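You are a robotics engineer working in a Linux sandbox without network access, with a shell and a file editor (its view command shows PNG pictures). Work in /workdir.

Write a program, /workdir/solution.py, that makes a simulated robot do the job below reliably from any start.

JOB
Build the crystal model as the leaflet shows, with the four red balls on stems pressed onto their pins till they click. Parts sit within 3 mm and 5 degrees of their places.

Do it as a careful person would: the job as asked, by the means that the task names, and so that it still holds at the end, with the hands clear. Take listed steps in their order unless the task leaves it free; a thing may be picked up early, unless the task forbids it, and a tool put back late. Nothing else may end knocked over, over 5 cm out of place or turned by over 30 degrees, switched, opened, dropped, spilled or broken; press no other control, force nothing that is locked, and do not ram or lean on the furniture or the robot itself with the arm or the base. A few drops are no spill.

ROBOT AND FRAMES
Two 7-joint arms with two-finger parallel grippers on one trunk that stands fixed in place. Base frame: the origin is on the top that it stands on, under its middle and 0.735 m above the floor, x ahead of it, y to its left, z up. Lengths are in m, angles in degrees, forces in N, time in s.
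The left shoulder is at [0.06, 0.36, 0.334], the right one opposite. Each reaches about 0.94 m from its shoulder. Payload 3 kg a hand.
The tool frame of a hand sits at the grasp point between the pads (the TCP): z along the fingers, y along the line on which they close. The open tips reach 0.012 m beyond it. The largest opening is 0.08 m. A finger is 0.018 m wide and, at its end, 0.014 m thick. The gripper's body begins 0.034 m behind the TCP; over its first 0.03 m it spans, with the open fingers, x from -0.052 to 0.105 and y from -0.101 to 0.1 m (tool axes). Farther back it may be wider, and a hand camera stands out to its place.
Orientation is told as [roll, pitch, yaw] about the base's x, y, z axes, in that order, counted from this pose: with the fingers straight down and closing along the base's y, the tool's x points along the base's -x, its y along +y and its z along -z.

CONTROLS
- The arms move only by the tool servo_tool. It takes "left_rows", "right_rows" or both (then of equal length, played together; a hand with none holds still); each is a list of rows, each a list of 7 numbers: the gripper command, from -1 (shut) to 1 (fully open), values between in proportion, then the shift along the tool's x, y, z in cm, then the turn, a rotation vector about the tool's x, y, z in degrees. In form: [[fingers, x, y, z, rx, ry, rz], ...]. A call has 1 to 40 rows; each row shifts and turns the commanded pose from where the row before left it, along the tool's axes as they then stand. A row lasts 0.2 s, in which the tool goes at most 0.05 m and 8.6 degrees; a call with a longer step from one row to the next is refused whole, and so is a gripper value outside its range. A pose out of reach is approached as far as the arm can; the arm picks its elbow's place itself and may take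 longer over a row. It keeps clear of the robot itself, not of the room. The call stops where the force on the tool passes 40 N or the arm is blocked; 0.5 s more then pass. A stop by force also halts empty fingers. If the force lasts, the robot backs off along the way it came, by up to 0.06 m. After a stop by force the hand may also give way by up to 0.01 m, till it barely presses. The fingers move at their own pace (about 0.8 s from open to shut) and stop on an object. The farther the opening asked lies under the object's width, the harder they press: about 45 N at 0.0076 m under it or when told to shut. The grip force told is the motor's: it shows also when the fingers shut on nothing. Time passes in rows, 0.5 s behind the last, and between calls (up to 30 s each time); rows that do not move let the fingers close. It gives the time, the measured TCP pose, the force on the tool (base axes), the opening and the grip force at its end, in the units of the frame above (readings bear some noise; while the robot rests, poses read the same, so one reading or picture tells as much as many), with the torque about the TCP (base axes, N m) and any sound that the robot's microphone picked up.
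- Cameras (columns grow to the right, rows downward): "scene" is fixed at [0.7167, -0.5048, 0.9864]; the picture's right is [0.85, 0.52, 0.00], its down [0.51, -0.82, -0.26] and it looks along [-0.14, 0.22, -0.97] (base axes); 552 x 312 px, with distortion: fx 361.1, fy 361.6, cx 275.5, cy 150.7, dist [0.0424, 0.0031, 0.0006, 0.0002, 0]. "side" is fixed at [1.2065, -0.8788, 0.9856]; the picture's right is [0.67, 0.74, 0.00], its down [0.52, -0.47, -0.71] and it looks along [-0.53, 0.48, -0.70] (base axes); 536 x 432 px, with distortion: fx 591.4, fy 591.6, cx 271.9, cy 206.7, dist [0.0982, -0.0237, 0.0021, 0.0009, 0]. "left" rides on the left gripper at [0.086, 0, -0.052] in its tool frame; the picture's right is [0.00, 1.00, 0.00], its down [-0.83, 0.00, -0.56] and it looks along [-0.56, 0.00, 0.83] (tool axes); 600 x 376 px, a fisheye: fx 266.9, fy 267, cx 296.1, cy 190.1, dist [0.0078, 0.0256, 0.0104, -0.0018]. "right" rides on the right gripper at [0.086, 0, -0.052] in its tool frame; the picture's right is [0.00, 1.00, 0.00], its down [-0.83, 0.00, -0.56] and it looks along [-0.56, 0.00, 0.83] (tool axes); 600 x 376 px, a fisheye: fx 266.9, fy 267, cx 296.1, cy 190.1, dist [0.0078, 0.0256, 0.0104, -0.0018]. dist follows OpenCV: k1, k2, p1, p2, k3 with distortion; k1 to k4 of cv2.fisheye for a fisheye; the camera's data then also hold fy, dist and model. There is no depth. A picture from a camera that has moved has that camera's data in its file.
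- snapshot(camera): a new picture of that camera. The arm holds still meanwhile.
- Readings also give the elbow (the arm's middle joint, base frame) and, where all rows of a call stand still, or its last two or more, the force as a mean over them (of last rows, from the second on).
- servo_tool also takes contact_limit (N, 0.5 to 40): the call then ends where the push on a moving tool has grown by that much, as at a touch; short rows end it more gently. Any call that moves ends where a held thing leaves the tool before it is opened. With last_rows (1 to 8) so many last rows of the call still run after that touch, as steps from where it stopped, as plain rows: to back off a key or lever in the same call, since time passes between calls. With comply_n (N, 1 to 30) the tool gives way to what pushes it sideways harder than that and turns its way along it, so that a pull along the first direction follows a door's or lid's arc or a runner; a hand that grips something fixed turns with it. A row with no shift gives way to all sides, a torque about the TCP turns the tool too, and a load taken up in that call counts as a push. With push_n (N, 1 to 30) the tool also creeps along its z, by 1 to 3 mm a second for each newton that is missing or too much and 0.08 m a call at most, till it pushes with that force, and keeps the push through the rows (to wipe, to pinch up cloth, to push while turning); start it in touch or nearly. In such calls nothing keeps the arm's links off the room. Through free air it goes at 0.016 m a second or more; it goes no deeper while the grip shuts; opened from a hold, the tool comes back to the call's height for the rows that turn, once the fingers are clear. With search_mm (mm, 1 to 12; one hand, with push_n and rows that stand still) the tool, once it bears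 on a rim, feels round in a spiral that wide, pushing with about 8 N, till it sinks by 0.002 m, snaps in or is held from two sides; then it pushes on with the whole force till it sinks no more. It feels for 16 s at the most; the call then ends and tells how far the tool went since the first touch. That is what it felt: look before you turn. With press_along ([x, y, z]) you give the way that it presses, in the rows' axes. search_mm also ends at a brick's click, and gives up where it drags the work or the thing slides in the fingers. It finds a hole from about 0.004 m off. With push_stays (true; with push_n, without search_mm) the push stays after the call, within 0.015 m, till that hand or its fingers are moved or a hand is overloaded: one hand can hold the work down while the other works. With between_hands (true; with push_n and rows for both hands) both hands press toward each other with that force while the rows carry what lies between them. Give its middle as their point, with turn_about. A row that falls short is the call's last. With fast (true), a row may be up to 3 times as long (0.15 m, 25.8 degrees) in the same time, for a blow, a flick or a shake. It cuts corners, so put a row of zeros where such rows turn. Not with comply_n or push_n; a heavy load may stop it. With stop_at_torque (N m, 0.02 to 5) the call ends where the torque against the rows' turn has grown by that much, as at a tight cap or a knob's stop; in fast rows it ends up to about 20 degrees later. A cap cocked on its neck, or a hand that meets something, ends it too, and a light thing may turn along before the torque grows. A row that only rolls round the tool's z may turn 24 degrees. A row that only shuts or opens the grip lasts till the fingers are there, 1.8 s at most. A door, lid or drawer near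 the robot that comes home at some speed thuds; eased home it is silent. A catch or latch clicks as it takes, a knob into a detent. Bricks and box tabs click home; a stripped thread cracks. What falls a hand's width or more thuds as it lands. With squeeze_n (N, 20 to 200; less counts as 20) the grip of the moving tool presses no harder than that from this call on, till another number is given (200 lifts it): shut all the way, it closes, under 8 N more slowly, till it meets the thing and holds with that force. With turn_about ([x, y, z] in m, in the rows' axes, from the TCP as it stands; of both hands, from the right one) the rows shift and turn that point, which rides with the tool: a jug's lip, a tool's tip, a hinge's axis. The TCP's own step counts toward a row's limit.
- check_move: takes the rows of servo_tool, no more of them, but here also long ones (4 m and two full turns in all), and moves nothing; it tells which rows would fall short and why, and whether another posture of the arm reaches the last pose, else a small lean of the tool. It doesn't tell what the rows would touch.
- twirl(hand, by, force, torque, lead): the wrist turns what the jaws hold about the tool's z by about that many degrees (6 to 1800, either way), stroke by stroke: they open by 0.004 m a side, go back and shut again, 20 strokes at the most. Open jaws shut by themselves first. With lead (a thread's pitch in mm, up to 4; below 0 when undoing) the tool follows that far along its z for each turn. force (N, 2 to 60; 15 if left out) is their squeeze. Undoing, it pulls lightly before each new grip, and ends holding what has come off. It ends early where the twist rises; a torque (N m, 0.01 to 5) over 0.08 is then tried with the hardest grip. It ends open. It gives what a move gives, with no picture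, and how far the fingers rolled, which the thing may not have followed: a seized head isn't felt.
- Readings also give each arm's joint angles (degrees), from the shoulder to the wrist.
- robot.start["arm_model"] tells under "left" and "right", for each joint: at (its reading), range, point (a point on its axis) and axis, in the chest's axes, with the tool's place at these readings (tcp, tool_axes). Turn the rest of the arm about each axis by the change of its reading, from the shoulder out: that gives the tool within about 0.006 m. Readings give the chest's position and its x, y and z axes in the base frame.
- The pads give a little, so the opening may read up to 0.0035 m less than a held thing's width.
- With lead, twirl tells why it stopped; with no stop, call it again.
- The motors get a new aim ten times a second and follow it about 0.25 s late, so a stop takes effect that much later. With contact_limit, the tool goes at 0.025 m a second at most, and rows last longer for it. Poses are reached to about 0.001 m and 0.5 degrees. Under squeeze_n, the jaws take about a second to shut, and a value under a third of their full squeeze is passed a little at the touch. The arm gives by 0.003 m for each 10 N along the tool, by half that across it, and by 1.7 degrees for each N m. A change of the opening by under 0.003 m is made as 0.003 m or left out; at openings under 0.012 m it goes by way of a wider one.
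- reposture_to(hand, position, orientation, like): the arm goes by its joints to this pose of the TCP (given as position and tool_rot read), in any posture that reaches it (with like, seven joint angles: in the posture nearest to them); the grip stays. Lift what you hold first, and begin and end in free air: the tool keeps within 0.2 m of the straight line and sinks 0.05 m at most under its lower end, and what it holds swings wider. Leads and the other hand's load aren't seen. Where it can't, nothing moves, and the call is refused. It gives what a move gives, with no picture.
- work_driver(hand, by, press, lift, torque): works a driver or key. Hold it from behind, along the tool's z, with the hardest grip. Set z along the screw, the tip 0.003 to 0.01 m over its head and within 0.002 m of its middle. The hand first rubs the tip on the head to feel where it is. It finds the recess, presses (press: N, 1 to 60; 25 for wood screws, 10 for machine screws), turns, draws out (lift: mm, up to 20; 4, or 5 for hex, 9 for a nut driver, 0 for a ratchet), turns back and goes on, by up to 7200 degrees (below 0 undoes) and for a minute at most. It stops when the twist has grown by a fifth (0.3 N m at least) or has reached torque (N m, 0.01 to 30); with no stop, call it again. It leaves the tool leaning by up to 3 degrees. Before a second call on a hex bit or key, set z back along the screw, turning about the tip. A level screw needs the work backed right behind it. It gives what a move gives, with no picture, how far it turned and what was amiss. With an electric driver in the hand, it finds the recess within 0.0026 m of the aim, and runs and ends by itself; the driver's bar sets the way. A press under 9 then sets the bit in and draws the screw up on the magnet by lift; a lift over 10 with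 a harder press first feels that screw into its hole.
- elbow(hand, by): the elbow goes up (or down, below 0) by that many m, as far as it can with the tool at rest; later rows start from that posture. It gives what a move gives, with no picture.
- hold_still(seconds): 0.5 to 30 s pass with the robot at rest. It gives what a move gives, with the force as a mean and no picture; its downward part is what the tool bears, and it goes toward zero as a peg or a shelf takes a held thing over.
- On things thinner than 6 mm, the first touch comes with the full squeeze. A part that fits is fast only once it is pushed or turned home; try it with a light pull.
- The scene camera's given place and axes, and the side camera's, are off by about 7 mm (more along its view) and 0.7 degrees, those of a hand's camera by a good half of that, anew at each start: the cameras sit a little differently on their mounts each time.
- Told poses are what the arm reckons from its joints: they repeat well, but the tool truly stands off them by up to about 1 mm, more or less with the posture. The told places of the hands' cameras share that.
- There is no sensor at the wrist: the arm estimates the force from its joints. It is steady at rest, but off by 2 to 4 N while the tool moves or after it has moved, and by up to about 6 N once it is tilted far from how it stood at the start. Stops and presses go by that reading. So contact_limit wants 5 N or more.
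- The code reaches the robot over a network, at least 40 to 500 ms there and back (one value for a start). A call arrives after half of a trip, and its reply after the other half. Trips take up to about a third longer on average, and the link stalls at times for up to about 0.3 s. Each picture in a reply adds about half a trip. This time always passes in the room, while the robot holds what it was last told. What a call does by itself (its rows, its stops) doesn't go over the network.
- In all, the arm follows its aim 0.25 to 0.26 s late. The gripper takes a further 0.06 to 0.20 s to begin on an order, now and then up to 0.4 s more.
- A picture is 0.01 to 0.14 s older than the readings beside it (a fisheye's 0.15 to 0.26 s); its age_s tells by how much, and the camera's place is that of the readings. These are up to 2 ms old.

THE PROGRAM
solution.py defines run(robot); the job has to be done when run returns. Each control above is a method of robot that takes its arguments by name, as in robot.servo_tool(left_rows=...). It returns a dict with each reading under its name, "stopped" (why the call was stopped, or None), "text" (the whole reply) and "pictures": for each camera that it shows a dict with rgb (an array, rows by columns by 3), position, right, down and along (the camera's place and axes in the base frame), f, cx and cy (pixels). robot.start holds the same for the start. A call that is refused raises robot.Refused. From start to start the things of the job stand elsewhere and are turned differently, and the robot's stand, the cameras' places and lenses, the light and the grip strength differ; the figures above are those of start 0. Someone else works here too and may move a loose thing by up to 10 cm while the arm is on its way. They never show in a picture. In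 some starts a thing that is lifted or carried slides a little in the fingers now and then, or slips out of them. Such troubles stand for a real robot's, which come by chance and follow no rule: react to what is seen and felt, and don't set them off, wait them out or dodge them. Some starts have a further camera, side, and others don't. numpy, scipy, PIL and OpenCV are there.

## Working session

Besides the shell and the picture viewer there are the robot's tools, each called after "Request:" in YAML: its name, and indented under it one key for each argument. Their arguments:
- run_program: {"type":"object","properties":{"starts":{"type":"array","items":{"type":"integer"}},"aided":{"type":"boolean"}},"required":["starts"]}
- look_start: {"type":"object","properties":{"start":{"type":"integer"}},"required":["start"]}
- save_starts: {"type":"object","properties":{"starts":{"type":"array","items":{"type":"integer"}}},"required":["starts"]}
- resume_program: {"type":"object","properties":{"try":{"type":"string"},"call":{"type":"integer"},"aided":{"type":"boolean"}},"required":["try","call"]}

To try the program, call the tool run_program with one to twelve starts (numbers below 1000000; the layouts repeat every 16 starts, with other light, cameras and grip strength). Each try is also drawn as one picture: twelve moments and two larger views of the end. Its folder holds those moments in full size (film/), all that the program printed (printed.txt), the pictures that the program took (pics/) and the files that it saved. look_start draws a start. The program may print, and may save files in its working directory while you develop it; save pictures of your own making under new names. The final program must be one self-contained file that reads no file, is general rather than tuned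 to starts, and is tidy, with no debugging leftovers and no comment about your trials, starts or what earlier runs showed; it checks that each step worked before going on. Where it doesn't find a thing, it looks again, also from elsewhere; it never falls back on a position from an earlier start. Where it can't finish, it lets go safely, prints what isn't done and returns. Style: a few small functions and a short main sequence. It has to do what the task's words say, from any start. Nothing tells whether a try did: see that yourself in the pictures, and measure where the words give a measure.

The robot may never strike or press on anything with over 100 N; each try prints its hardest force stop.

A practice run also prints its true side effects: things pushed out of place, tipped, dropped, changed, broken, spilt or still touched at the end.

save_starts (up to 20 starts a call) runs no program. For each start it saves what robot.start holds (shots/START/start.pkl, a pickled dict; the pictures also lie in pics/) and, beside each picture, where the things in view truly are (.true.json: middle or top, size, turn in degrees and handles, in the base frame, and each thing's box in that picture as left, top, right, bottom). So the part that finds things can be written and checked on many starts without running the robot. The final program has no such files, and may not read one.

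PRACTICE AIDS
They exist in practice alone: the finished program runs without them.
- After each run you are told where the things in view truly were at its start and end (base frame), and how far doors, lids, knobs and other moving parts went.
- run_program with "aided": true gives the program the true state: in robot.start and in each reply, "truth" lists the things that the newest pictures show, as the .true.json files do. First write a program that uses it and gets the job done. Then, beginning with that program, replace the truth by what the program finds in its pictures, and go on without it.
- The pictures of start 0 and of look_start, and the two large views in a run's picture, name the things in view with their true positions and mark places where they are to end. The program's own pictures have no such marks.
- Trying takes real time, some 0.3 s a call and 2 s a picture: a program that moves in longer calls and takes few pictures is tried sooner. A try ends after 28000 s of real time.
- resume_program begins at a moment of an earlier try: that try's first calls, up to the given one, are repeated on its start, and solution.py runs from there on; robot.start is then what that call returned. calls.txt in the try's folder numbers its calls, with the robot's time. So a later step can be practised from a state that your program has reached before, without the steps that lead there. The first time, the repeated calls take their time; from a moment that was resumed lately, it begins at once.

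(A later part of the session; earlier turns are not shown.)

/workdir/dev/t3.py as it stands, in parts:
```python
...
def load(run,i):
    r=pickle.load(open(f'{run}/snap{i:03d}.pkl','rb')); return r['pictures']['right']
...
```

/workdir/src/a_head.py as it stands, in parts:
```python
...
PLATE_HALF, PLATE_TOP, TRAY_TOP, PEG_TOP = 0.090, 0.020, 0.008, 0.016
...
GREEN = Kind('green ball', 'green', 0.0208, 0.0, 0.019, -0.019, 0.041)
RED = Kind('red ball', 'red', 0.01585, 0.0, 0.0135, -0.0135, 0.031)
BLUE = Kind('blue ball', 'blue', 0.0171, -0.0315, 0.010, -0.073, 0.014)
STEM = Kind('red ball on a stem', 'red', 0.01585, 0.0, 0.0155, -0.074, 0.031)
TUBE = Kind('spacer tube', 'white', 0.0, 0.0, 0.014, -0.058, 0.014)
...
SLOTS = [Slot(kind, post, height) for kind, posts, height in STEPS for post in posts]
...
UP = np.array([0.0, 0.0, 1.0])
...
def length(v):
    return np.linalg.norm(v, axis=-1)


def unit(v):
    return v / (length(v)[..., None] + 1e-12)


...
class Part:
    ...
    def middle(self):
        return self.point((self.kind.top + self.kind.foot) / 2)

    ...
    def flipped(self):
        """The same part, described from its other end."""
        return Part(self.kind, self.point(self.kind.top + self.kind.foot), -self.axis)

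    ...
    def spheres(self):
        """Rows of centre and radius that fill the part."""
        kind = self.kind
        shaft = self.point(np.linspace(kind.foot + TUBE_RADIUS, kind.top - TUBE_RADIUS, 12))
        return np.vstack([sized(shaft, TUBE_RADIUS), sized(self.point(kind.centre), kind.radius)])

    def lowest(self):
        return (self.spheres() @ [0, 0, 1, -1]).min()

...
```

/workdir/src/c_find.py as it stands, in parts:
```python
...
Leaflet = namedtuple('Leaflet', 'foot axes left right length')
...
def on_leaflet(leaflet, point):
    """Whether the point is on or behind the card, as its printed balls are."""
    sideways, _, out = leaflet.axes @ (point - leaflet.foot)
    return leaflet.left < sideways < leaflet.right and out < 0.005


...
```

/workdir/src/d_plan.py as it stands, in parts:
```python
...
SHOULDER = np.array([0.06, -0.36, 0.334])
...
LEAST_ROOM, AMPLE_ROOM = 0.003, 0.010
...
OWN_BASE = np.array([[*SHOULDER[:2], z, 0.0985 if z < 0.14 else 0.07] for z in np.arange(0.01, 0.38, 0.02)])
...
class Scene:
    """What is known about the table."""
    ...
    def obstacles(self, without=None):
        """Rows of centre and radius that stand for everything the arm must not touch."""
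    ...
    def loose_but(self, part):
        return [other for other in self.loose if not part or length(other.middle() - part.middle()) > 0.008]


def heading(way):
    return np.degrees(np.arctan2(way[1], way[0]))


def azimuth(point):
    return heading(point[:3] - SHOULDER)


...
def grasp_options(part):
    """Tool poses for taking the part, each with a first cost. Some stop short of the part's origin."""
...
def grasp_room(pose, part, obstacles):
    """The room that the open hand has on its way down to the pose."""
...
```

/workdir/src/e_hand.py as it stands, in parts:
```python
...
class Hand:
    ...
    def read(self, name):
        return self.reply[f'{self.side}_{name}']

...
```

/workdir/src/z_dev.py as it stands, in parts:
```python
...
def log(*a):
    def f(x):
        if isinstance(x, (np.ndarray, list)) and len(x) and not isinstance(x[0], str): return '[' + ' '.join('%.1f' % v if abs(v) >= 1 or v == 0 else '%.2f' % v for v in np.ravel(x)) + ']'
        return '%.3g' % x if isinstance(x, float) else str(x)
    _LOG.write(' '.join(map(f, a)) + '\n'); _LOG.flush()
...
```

View /workdir/runs/020_start114/film.png

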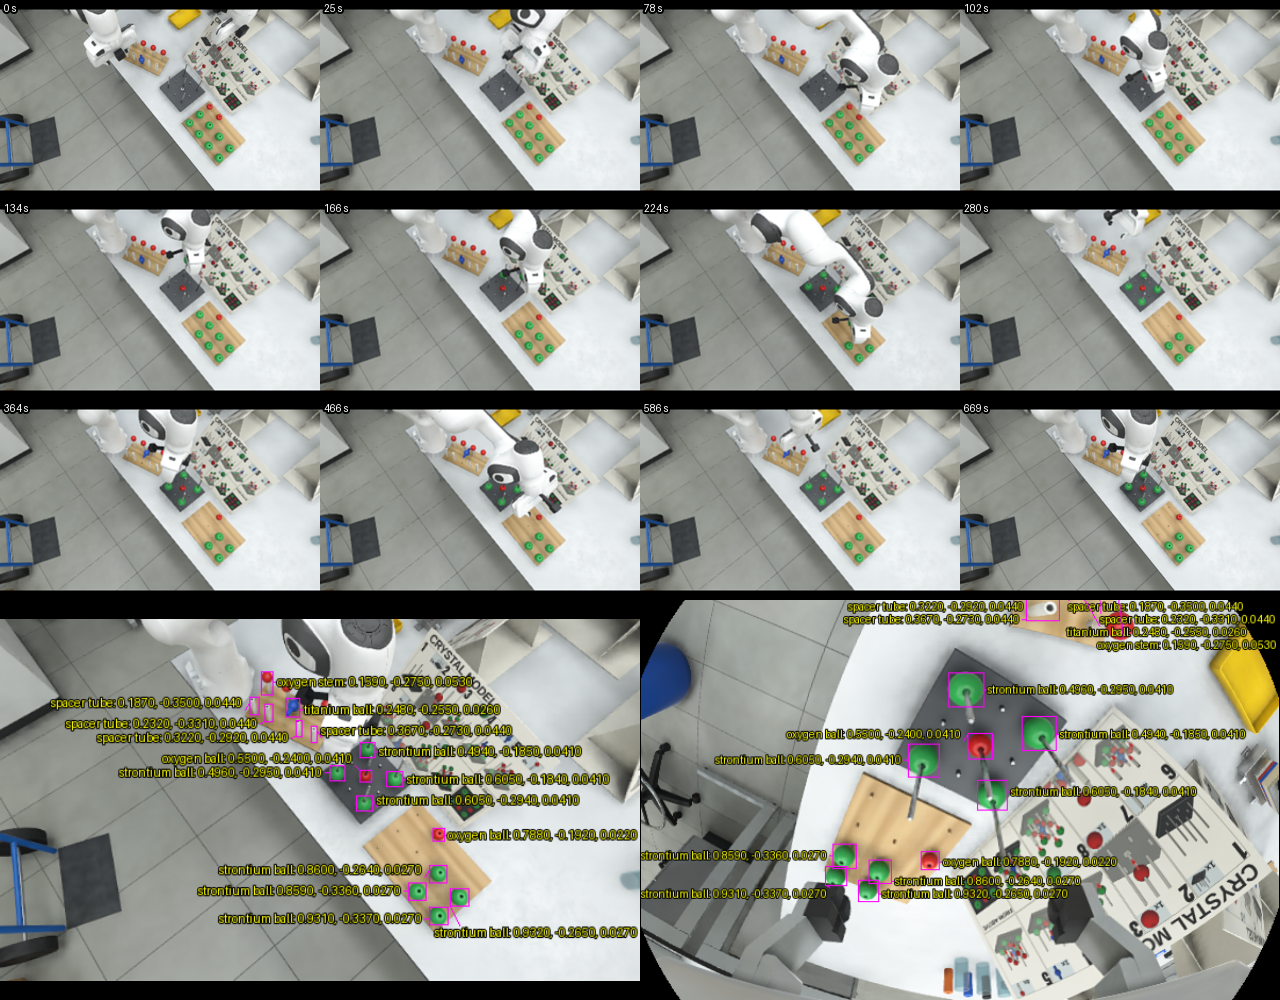

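```bash
cd /workdir && cat > dev/drops.py <<'E'
import re,glob,collections,numpy as np
picks=collections.Counter(); runs=0
for f in sorted(glob.glob('/workdir/runs/0*/log.txt')):
    L=open(f).read().split('\n'); plan=None; runs+=1
    for i,l in enumerate(L):
        m=re.match(r'\s+plan (.*?) \[(.*?)\] \[(.*?)\]',l)
        if m: plan=(m[1],np.array(m[2].split(),float),np.array(m[3].split(),float))
        if l.startswith('    shut') and plan: picks[plan[0], int(round(plan[2][1]/10)*10)]+=1
        if l.startswith('=='): slot=l.split()[1]
        if ('left the tool' in l and 'move' in l) and plan:
            m=re.match(r'\s+move \[(.*?)\].*?miss \[(.*?)\].*row (\d+)',l)
            p=np.array(m[1].split(),float)+np.array(m[2].split(),float)
            print(f.split('/')[3],slot,plan[0],'tilt',plan[2][1],'moved',np.round(p-plan[1]),'row',m[3])
        if '! slid' in l and plan: print('      slid',f.split('/')[3],slot,plan[0],l.strip()[:50])
print(runs); print(sorted(picks.items()))
E
python3 dev/drops.py
```

```text
010_start15 10 spacer tube tilt 0.0 moved [149.  79. 160.] row 4
011_start22 4 green ball tilt 0.0 moved [-0. -0. 61.] row 3
011_start31 2 green ball tilt 0.0 moved [-0.  1. 60.] row 3
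014_start47 1 green ball tilt -0.0 moved [ -1.   0. 164.] row 4
      slid 014_start47 5 blue ball ! slid [-0.77 0.50 -11.2] 0.359 0.739
014_start48 16 green ball tilt -0.0 moved [-154.   30.  184.] row 9
014_start57 1 green ball tilt -0.0 moved [-1. -0. 60.] row 3
015_start58 1 green ball tilt -0.0 moved [ -1.   0. 180.] row 4
015_start58 17 green ball tilt 30.0 moved [-42.  -3. 184.] row 6
015_start61 1 green ball tilt -0.0 moved [ -1.   1. 184.] row 5
      slid 015_start65 10 spacer tube ! slid [-0.13 0.56 -11.2] 0.469 0.641
      slid 015_start69 11 spacer tube ! slid [0.71 1.6 -7.1] 0.5 0.797
015_start74 0 red ball tilt -0.0 moved [-216.  -14.  141.] row 7
015_start74 0 red ball tilt -0.0 moved [-216.  -14.  186.] row 1
015_start74 6 red ball on a stem tilt -0.0 moved [ 1.  1. 28.] row 7
      slid 016_start102 2 green ball ! slid [-0.68 -0.58 -19.5] 0.02 0.656
016_start102 2 green ball tilt -0.0 moved [-118.   65.  170.] row 5
016_start106 2 green ball tilt -0.0 moved [-16.  17. 184.] row 6
      slid 016_start108 13 spacer tube ! slid [2.2 -0.08 -5.0] 0.431 0.5
016_start108 13 spacer tube tilt 0.63 moved [-44.  40. 246.] row 5
020_start114 5 blue ball tilt 30.0 moved [ 0.  0. 60.] row 3
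020_start115 17 green ball tilt 30.0 moved [-5.  0. 35.] row 8
020_start119 2 green ball tilt -0.0 moved [ -1.   0. 182.] row 5
020_start119 5 blue ball tilt 30.0 moved [-0.  0. 60.] row 3
      slid 020_start122 4 green ball ! slid [0.24 0.38 -10.7] 0.0938 0.812
82
[(('blue ball', 0), 1), (('blue ball', 10), 10), (('blue ball', 20), 28), (('blue ball', 30), 42), (('green ball', -30), 1), (('green ball', 0), 349), (('green ball', 10), 56), (('green ball', 20), 19), (('green ball', 30), 36), (('green ball', 40), 35), (('red ball', 0), 125), (('red ball on a stem', -10), 1), (('red ball on a stem', 0), 190), (('red ball on a stem', 30), 1), (('red ball on a stem', 50), 108), (('spacer tube', -10), 1), (('spacer tube', 0), 58), (('spacer tube', 10), 52), (('spacer tube', 20), 37), (('spacer tube', 30), 26), (('spacer tube', 40), 62), (('spacer tube', 50), 7), (('spacer tube', 60), 15), (('spacer tube', 70), 4)]
```

```bash
cd /workdir && cat dev/t11.py; for d in runs/01[6-9]_* runs/020_*; do if grep -q "where the hand can take" $d/log.txt; then echo "== $d $(grep -o 'no .* is where' $d/log.txt | sort | uniq -c | tr '\n' ' ')"; grep -E "^   (lying|blue ball|red ball on)" $d/log.txt | tail -6 | cut -c1-120; fi; done
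```

```text
exec(open('/workdir/dev/lib.py').read())
K={k.name:k for k in(GREEN,RED,BLUE,STEM,TUBE)}
for s in sys.argv[1:]:
    print('=====',s)
    P,L,pp,p0=pickle.load(open(f'fallen{s}.pkl','rb'))
    sc=Scene(P,Leaflet(*L),[Part(K[n],a,x) for n,a,x in pp],np.array([(*a[:2],0.016) for n,a in p0]))
    for slot in SLOTS:
        t=time.time()
        try: part,pose=next(plan_grasps(sc,slot))
        except StopIteration: print('NONE',slot); sc.built.append(slot); continue
        sc.loose=sc.loose_but(part); g=part.in_tool(pose)
        c,yaw,rel=plan_setting(sc,slot,g,pose[3])
        if part.axis[2]<1 or not np.isfinite(c): log('      set',c,yaw,rel*1000,'tilt',holding_upright(g,np.zeros(3),0)[4:],'t',time.time()-t)
        if not np.isfinite(c):
            try: plan_parking(sc,g)
            except Setback as e: print(e)
        sc.built.append(slot)
== runs/016_start101       7 no spacer tube is where 
   lying 0.52149165 [775.8 16.7 6.9] [-1.00 0.07 -0.02] 0.208
   lying 0.5035415 [539.0 -221.0 15.1] [0.79 0.60 -0.10] 0.321
   lying 0.5000424 [897.3 -257.9 14.0] [-0.99 0.12 -0.01] 0.414
   lying 0.49640974 [846.3 -249.8 9.1] [-0.98 0.19 -0.03] 0.414
   lying 0.45124745 [489.7 -263.4 17.7] [0.81 0.59 0.08] 0.309
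   lying 0.437572 [660.1 -38.8 6.6] [-0.75 0.66 0.03] 0.308
== runs/016_start104       7 no spacer tube is where 
   lying 0.5683058 [652.1 -267.9 23.2] [-0.16 0.98 -0.09] 0.272
   lying 0.56290996 [698.1 -62.0 5.3] [0.67 0.74 0.06] 0.352
   lying 0.5499951 [234.3 -185.7 12.9] [0.99 0.11 0.03] 0.418
   lying 0.54856896 [394.6 -173.6 10.2] [1.00 0.06 -0.03] 0.509
   lying 0.5467799 [371.9 -173.5 7.4] [1.00 0.04 -0.02] 0.44
   lying 0.54242426 [354.4 -175.1 9.9] [1.00 0.02 -0.00] 0.444
== runs/016_start105       7 no red ball on a stem is where 
   red ball on a stem [387.0 -117.6 13.1] [-0.62 0.78 -0.01]
   red ball on a stem [388.0 -115.5 7.9] [-0.59 0.80 -0.10]
   red ball on a stem [387.2 -118.1 13.8] [-0.61 0.79 -0.05]
   red ball on a stem [386.9 -117.4 12.9] [-0.62 0.79 -0.03]
   red ball on a stem [386.6 -117.0 12.4] [-0.62 0.78 -0.01]
   red ball on a stem [388.8 -113.8 5.1] [-0.56 0.82 -0.13]
== runs/017_start108       7 no red ball on a stem is where 
   red ball on a stem [345.3 -183.6 12.7] [0.12 0.99 -0.05]
   red ball on a stem [346.6 -184.5 14.0] [0.12 0.99 -0.01]
   red ball on a stem [345.8 -184.3 12.9] [0.13 0.99 -0.06]
   red ball on a stem [345.5 -184.0 12.5] [0.11 0.99 -0.05]
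   red ball on a stem [346.0 -184.1 13.1] [0.11 0.99 -0.07]
   red ball on a stem [346.0 -184.1 13.2] [0.10 0.99 -0.09]
== runs/018_start108       8 no red ball on a stem is where 
   red ball on a stem [345.0 -261.9 81.2] [0.0 0.0 1.0]
   blue ball [281.9 -320.4 48.8] [0.0 0.0 1.0]
   red ball on a stem [230.7 -207.0 81.1] [0.0 0.0 1.0]
   red ball on a stem [287.9 -234.4 81.1] [0.0 0.0 1.0]
   red ball on a stem [345.1 -261.9 81.4] [0.0 0.0 1.0]
   red ball on a stem [622.6 -115.0 8.5] [0.83 0.48 -0.27]
== runs/019_start111       7 no spacer tube is where 
   lying 0.50361097 [674.3 -3.3 6.0] [-0.25 0.96 0.12] 0.339
   lying 0.49743032 [794.6 20.8 5.5] [0.41 0.91 0.03] 0.249
   lying 0.49706134 [908.8 -231.0 24.5] [0.99 0.11 0.07] 0.254
   lying 0.4912733 [597.5 62.1 7.7] [0.11 0.99 -0.03] 0.212
   lying 0.48824248 [439.5 -298.1 3.9] [0.11 0.99 0.06] 0.322
   lying 0.48206612 [858.0 -232.2 7.4] [1.00 0.04 0.02] 0.304
== runs/020_start114       7 no blue ball is where 
   blue ball [247.7 -255.2 25.2] [0.44 -0.85 0.30]
   red ball on a stem [216.4 -250.7 82.0] [0.0 0.0 1.0]
   red ball on a stem [333.3 -201.4 82.1] [0.0 0.0 1.0]
   red ball on a stem [274.8 -226.0 82.0] [0.0 0.0 1.0]
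   red ball on a stem [157.9 -275.4 81.9] [0.0 0.0 1.0]
   blue ball [248.0 -255.5 25.5] [0.44 -0.85 0.29]
== runs/020_start119       7 no blue ball is where 
   red ball on a stem [304.3 -254.5 81.9] [0.0 0.0 1.0]
   red ball on a stem [367.3 -260.7 81.9] [0.0 0.0 1.0]
   red ball on a stem [241.5 -248.2 82.0] [0.0 0.0 1.0]
   red ball on a stem [304.4 -254.4 81.8] [0.0 0.0 1.0]
   red ball on a stem [367.5 -260.6 81.9] [0.0 0.0 1.0]
   red ball on a stem [178.3 -242.0 81.8] [0.0 0.0 1.0]
```

```bash
cd /workdir && for s in 101 104; do echo == $s; grep -n "DROP" runs/016_start$s/log.txt; grep -E "^   lying" runs/016_start$s/log.txt | awk '$NF>0.5' | sort | uniq | cut -c1-100 | tail -8; cat runs/016_start$s/pics/*scene.json | head -c 0; ls runs/016_start$s/pics | tail -2; done; python3 - <<'E'
import cv2,glob,numpy as np
ims=[]
for r in ('016_start101','016_start104','016_start105','020_start114'):
    f=sorted(glob.glob(f'/workdir/runs/{r}/pics/*_right.png'))
    ims.append(np.hstack([cv2.imread(f[-10]),cv2.imread(f[-5 if r!='020_start114' else -6])]))
cv2.imwrite('/workdir/tmp/m.png',np.vstack(ims))
E
```

```text
== 101
188:  ! DROP 8 [233.2 -278.3 107.2]
358:  ! DROP 11 [604.8 -186.2 269.6]
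   lying 0.9372398 [513.5 -243.7 28.6] [0.60 0.80 -0.01] 0.57
   lying 0.9405887 [513.4 -243.5 28.1] [0.59 0.81 -0.02] 0.565
   lying 0.9433083 [513.5 -243.5 28.2] [0.59 0.81 -0.01] 0.619
   lying 0.9450836 [513.0 -244.0 28.5] [0.59 0.81 0.00] 0.551
   lying 0.9469853 [513.5 -243.4 27.9] [0.59 0.81 -0.02] 0.551
   lying 0.949013 [513.1 -243.8 28.9] [0.59 0.81 0.01] 0.596
   lying 0.94982934 [513.4 -243.8 28.2] [0.59 0.81 -0.00] 0.597
   lying 0.9534557 [505.4 -254.6 28.4] [0.59 0.81 -0.00] 0.544
661_scene.json
661_scene.png
== 104
136:  ! DROP 6 [403.0 -148.0 141.8]
274:  ! DROP 10 [455.1 -206.5 269.6]
   lying 0.98472816 [445.2 -216.9 21.1] [0.97 -0.02 0.24] 0.616
   lying 0.9860833 [445.7 -216.5 20.0] [0.99 -0.00 0.16] 0.606
   lying 0.98698395 [446.6 -216.8 20.7] [0.99 0.00 0.14] 0.603
   lying 0.9915058 [445.7 -216.8 19.8] [0.99 -0.00 0.15] 0.629
   lying 0.99216694 [446.0 -217.2 20.2] [0.99 -0.01 0.16] 0.592
   lying 0.9921727 [445.9 -217.0 19.3] [0.99 -0.01 0.14] 0.576
   lying 0.9926439 [446.0 -217.0 20.3] [0.99 -0.00 0.15] 0.589
   lying 0.99399096 [446.2 -217.1 20.1] [0.99 -0.01 0.14] 0.615
589_scene.json
589_scene.png
```

View /workdir/tmp/m.png

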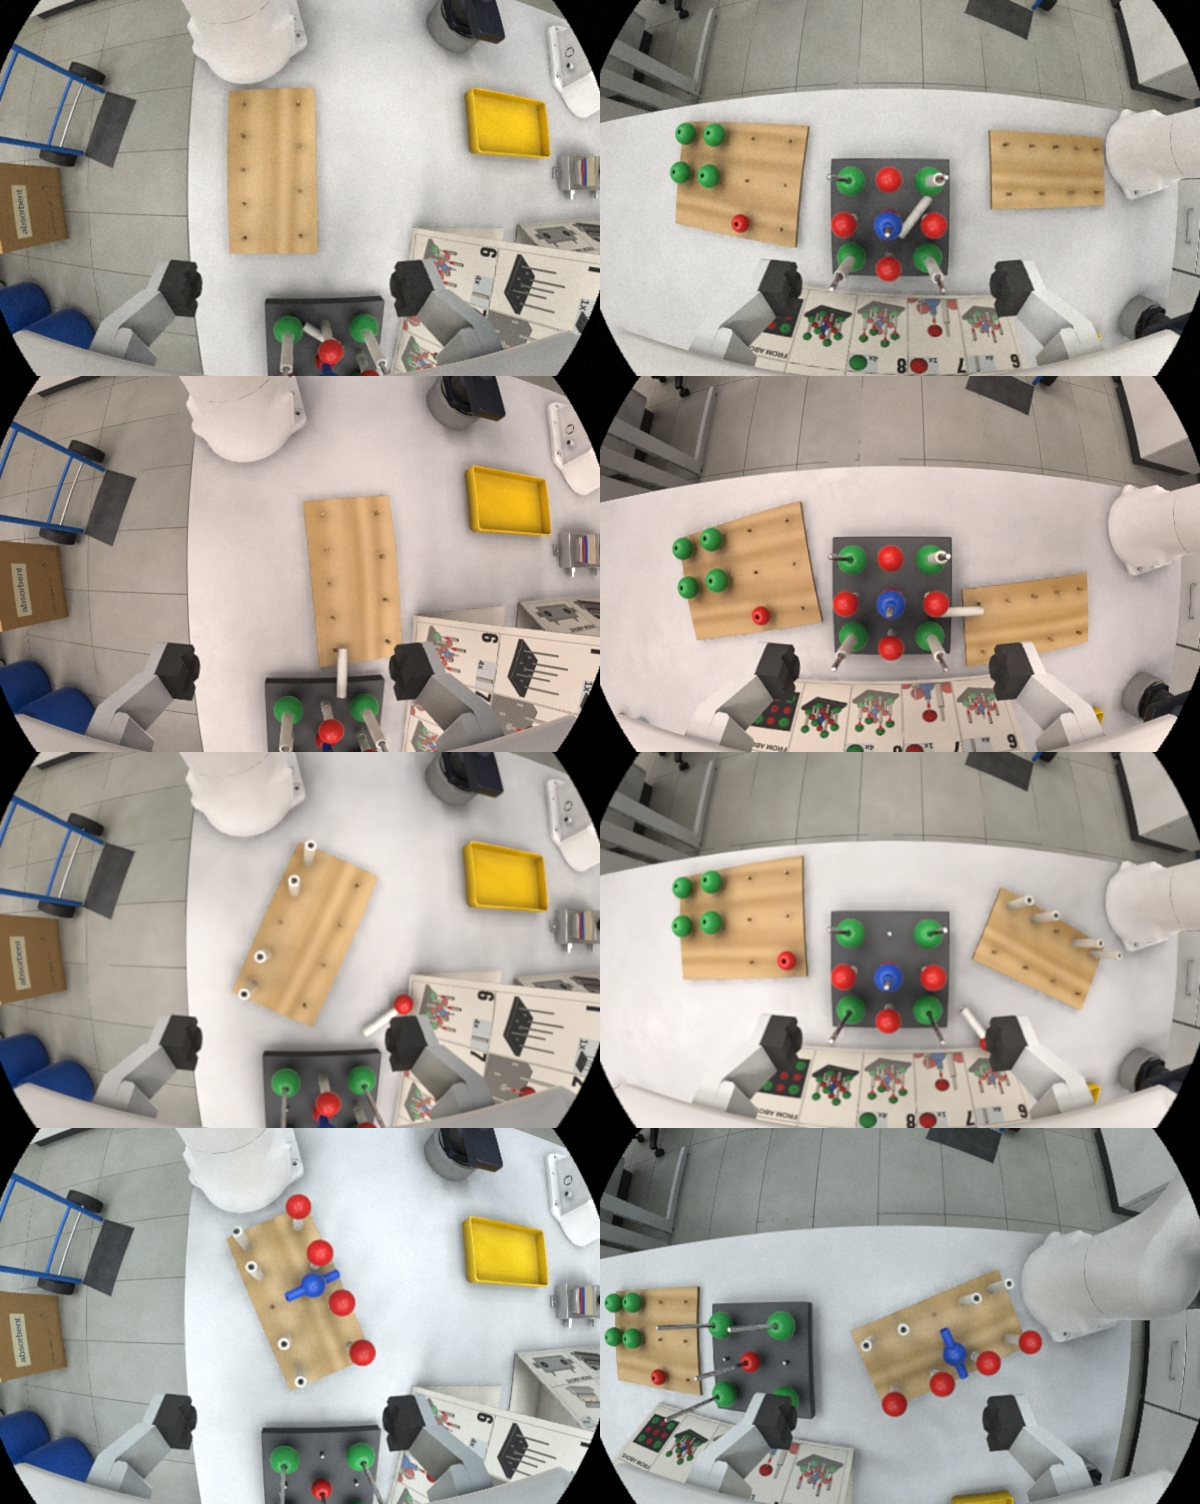

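```bash
cd /workdir && nproc && cat > dev/t22.py <<'E'
exec(open('/workdir/dev/lib.py').read())
_LOG=open('/dev/null','w')
import multiprocessing as mp
K={k.name:k for k in(GREEN,RED,BLUE,STEM,TUBE)}
T0=list(TILTS)
EXTRA=[(t,0) for t in (120,130,140,150,160,-20,-30,-45,-60,-75,-90,-105,-120)]
def scene_at(run,n):
    P,L,pp=pickle.load(open(f'/workdir/runs/{run}/scene.pkl','rb'))
    sc=Scene(P,Leaflet(*L),[Part(K[n],a,UP) for n,a in pp],np.array([(*a[:2],0.016) for n,a in pp]))
    for slot in SLOTS[:n+1]:
        c=[p for p in sc.loose if p.kind is slot.kind]
        part=min(c,key=lambda p:abs(length(p.at[:2]-SHOULDER[:2])-0.5)); sc.loose=sc.loose_but(part)
    sc.built=SLOTS[:n]
    return sc,part
def feasible(sc,part):
    ob=sc.obstacles(part)
    for p in [part]+([part.flipped()] if part.kind is not STEM else []):
        for c,pose in sorted(grasp_options(p),key=lambda o:-o[0]):
            if grasp_room(pose,p,ob)>=LEAST_ROOM: return True
    return False
def one(seed):
    global TILTS
    r=np.random.default_rng(seed); n=r.choice([5,5,6,7,8,9,10,11,12,13])
    sc,src=scene_at('020_start%d'%r.integers(112,124),n); kind=src.kind
    ob=sc.obstacles()
    while True:
        xy=src.at[:2]+r.normal(0,0.05,2)+(r.random()<0.3)*r.random()*(sc.plate[:2]-src.at[:2])
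        a=r.uniform(0,2*np.pi); ax=unit(np.array([np.cos(a),np.sin(a),{STEM:0.13,BLUE:0.24,TUBE:0}[kind]]))
        tray=length(sc.pegs[:,:2]-xy).min()<0.045
        part=Part(kind,np.zeros(3),ax); part.at=np.r_[xy,0]-part.middle(); part.at[2]+=TRAY_TOP*tray-part.lowest()
        s=part.spheres()
        if xy[1]>-0.43 and (length(s[:,None,:3]-ob[:,:3])-s[:,3:]-ob[:,3]).min()>-0.002 and not on_leaflet(sc.leaflet,part.middle()) and abs(xy-sc.plate[:2]).max()>0.09: break
    standing=list(sc.loose); out=[]
    for extra in (0,1):
        TILTS=T0+EXTRA*extra
        for clear in (0,1):
            sc.loose=[] if clear else standing
            out.append(feasible(sc,part))
    return kind.name,out,np.round(xy*1000)
if __name__=='__main__':
    with mp.Pool() as p: R=p.map(one,range(400))
    for k in (BLUE,STEM,TUBE):
        print(k.name,sum(r[0]==k.name for r in R),'now, clear, extra, both',np.mean([r[1] for r in R if r[0]==k.name],0).round(2))
    print([(r[0][:3],*r[2].tolist()) for r in R if not r[1][3]][:60])
E
time python3 dev/t22.py
```

```text
2
blue ball 80 now, clear, extra, both [0.31 0.8  0.44 0.98]
red ball on a stem 158 now, clear, extra, both [0.33 0.63 0.47 0.8 ]
spacer tube 162 now, clear, extra, both [0.33 0.39 0.45 0.53]
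[('spa', 282.0, -279.0), ('spa', 391.0, -273.0), ('spa', 257.0, -331.0), ('spa', 457.0, -158.0), ('spa', 171.0, -255.0), ('spa', 86.0, -243.0), ('spa', 320.0, -363.0), ('red', 337.0, -248.0), ('spa', 279.0, -202.0), ('red', 167.0, -199.0), ('spa', 214.0, -376.0), ('spa', 241.0, -341.0), ('red', 212.0, -271.0), ('spa', 195.0, -343.0), ('spa', 422.0, -194.0), ('spa', 212.0, -267.0), ('red', 176.0, -222.0), ('spa', 394.0, -240.0), ('red', 133.0, -225.0), ('spa', 172.0, -324.0), ('red', 276.0, -245.0), ('spa', 197.0, -266.0), ('spa', 441.0, -220.0), ('spa', 257.0, -380.0), ('spa', 387.0, -254.0), ('red', 299.0, -142.0), ('spa', 198.0, -273.0), ('spa', 293.0, -297.0), ('spa', 300.0, -305.0), ('spa', 188.0, -316.0), ('spa', 393.0, -236.0), ('red', 229.0, -299.0), ('spa', 375.0, -324.0), ('spa', 159.0, -241.0), ('spa', 203.0, -348.0), ('red', 430.0, -161.0), ('red', 172.0, -296.0), ('spa', 178.0, -219.0), ('spa', 193.0, -339.0), ('spa', 234.0, -377.0), ('red', 131.0, -229.0), ('spa', 244.0, -402.0), ('spa', 105.0, -256.0), ('spa', 453.0, -236.0), ('red', 342.0, -91.0), ('spa', 198.0, -211.0), ('spa', 159.0, -228.0), ('red', 250.0, -169.0), ('blu', 196.0, -304.0), ('spa', 281.0, -357.0), ('spa', 455.0, -223.0), ('spa', 194.0, -252.0), ('spa', 384.0, -216.0), ('spa', 317.0, -321.0), ('spa', 102.0, -216.0), ('red', 171.0, -225.0), ('red', 242.0, -103.0), ('spa', 212.0, -282.0), ('spa', 154.0, -277.0), ('spa', 315.0, -266.0)]
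real	2m43.659s
user	5m15.658s
sys	0m0.275s
```

```bash
cd /workdir && cat > dev/t23.py <<'E'
src=open('/workdir/dev/t22.py').read().split("if __name__")[0].replace("    standing=list(sc.loose); out=[]","    return sc,part\n    standing=list(sc.loose); out=[]")
exec(src)
TILTS=T0+EXTRA
n=0
for seed in range(90):
    sc,part=one(seed)
    if part.kind is BLUE: continue
    sc.loose=[]
    if feasible(sc,part): continue
    ob=sc.obstacles(); out=[]
    def best(ob):
        return max((grasp_room(pose,p,ob),*np.round(pose[3:])) for p in [part]+([part.flipped()] if part.kind is not STEM else []) for c,pose in grasp_options(p) if c>30)
    nb=len(OWN_BASE); npg=len(sc.pegs)
    print(part.kind.name[:6],np.round(part.middle()*1000),'head',round(heading(part.axis)-azimuth(part.at)),'all %.1f'%(best(ob)[0]*1000),'nopeg %.1f'%(best(np.delete(ob,np.s_[nb:nb+npg],0))[0]*1000),'nobase %.1f'%(best(ob[nb:])[0]*1000),'onlybase/pegs %.1f'%(best(ob[:nb+npg])[0]*1000),'nothing %.1f'%(best(ob[-1:]+[5,5,5,0])[0]*1000))
E
time python3 dev/t23.py
```

```text
spacer [ 282. -279.   15.] head -81 all 2.0 nopeg 2.0 nobase 2.0 onlybase/pegs 2.0 nothing 2.0
spacer [ 391. -273.    7.] head -109 all -1.4 nopeg 2.6 nobase -1.4 onlybase/pegs 6.5 nothing 8.0
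spacer [ 257. -331.   15.] head -7 all -0.5 nopeg 3.9 nobase -0.5 onlybase/pegs -0.5 nothing 3.9
spacer [ 457. -158.    7.] head 106 all 0.3 nopeg 0.3 nobase 0.3 onlybase/pegs 8.0 nothing 8.0
spacer [ 171. -255.   15.] head 59 all 1.5 nopeg 1.5 nobase 1.5 onlybase/pegs 1.5 nothing 1.5
spacer [  86. -243.    7.] head -86 all -4.2 nopeg -4.2 nobase 1.5 onlybase/pegs -4.2 nothing 1.5
spacer [ 320. -363.   15.] head 136 all 2.0 nopeg 6.3 nobase 2.0 onlybase/pegs 2.0 nothing 6.3
red ba [ 337. -248.   20.] head -118 all 1.4 nopeg 14.0 nobase 1.4 onlybase/pegs 1.4 nothing 14.0
spacer [ 279. -202.   15.] head -9 all -0.4 nopeg 6.3 nobase -0.4 onlybase/pegs -0.4 nothing 6.3
red ba [ 167. -199.   12.] head -228 all 2.8 nopeg 10.1 nobase 2.8 onlybase/pegs 2.8 nothing 10.1
spacer [ 214. -376.   15.] head -171 all 2.3 nopeg 2.3 nobase 2.3 onlybase/pegs 2.3 nothing 2.3
spacer [ 241. -341.   15.] head -74 all 1.5 nopeg 1.5 nobase 2.7 onlybase/pegs 1.5 nothing 2.0
red ba [ 212. -271.   20.] head 44 all 1.2 nopeg 11.2 nobase 1.2 onlybase/pegs 1.2 nothing 11.2
spacer [ 195. -343.   15.] head -77 all -0.3 nopeg -0.3 nobase 0.1 onlybase/pegs -0.3 nothing 1.5
spacer [ 422. -194.   15.] head 77 all -2.8 nopeg 5.4 nobase -2.8 onlybase/pegs 8.0 nothing 8.0
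spacer [ 212. -267.   15.] head -114 all 1.5 nopeg 1.5 nobase 1.8 onlybase/pegs 1.5 nothing 2.0
red ba [ 176. -222.   20.] head -213 all 1.5 nopeg 10.1 nobase 1.5 onlybase/pegs 1.5 nothing 10.1
spacer [ 394. -240.   15.] head 36 all 0.2 nopeg 6.3 nobase 0.2 onlybase/pegs 8.0 nothing 8.0
red ba [ 133. -225.   20.] head 78 all -7.3 nopeg -7.3 nobase 1.6 onlybase/pegs -7.3 nothing 1.6
spacer [ 172. -324.   15.] head -62 all -0.1 nopeg -0.1 nobase 2.0 onlybase/pegs -0.1 nothing 2.0
red ba [ 276. -245.   20.] head -134 all 2.8 nopeg 12.1 nobase 2.8 onlybase/pegs 2.8 nothing 12.1
spacer [ 197. -266.   15.] head -16 all -0.6 nopeg 3.2 nobase -0.6 onlybase/pegs -0.6 nothing 3.2
spacer [ 441. -220.    7.] head 88 all -1.4 nopeg -1.4 nobase -1.4 onlybase/pegs 8.0 nothing 8.0
spacer [ 257. -380.   15.] head 16 all 1.1 nopeg 3.2 nobase 1.1 onlybase/pegs 1.1 nothing 3.2
spacer [ 387. -254.   15.] head -104 all -2.2 nopeg -1.4 nobase -2.2 onlybase/pegs 8.0 nothing 8.0
red ba [ 299. -142.   12.] head 64 all -0.6 nopeg -0.6 nobase -0.6 onlybase/pegs 15.6 nothing 15.6
spacer [ 198. -273.   15.] head 43 all 1.0 nopeg 1.5 nobase 2.0 onlybase/pegs 1.0 nothing 2.0
spacer [ 293. -297.   15.] head 69 all 2.0 nopeg 3.2 nobase 2.0 onlybase/pegs 2.0 nothing 3.2
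spacer [ 300. -305.   15.] head -82 all 2.4 nopeg 2.2 nobase 2.4 onlybase/pegs 2.4 nothing 2.2
spacer [ 188. -316.   15.] head 29 all 1.5 nopeg 1.5 nobase 1.5 onlybase/pegs 1.5 nothing 1.5
spacer [ 393. -236.   15.] head 45 all -3.5 nopeg 4.2 nobase -3.5 onlybase/pegs 8.0 nothing 8.0
red ba [ 229. -299.   20.] head 103 all 0.2 nopeg 0.2 nobase 3.6 onlybase/pegs 0.2 nothing 3.6
real	0m42.067s
user	0m42.133s
sys	0m0.056s
```

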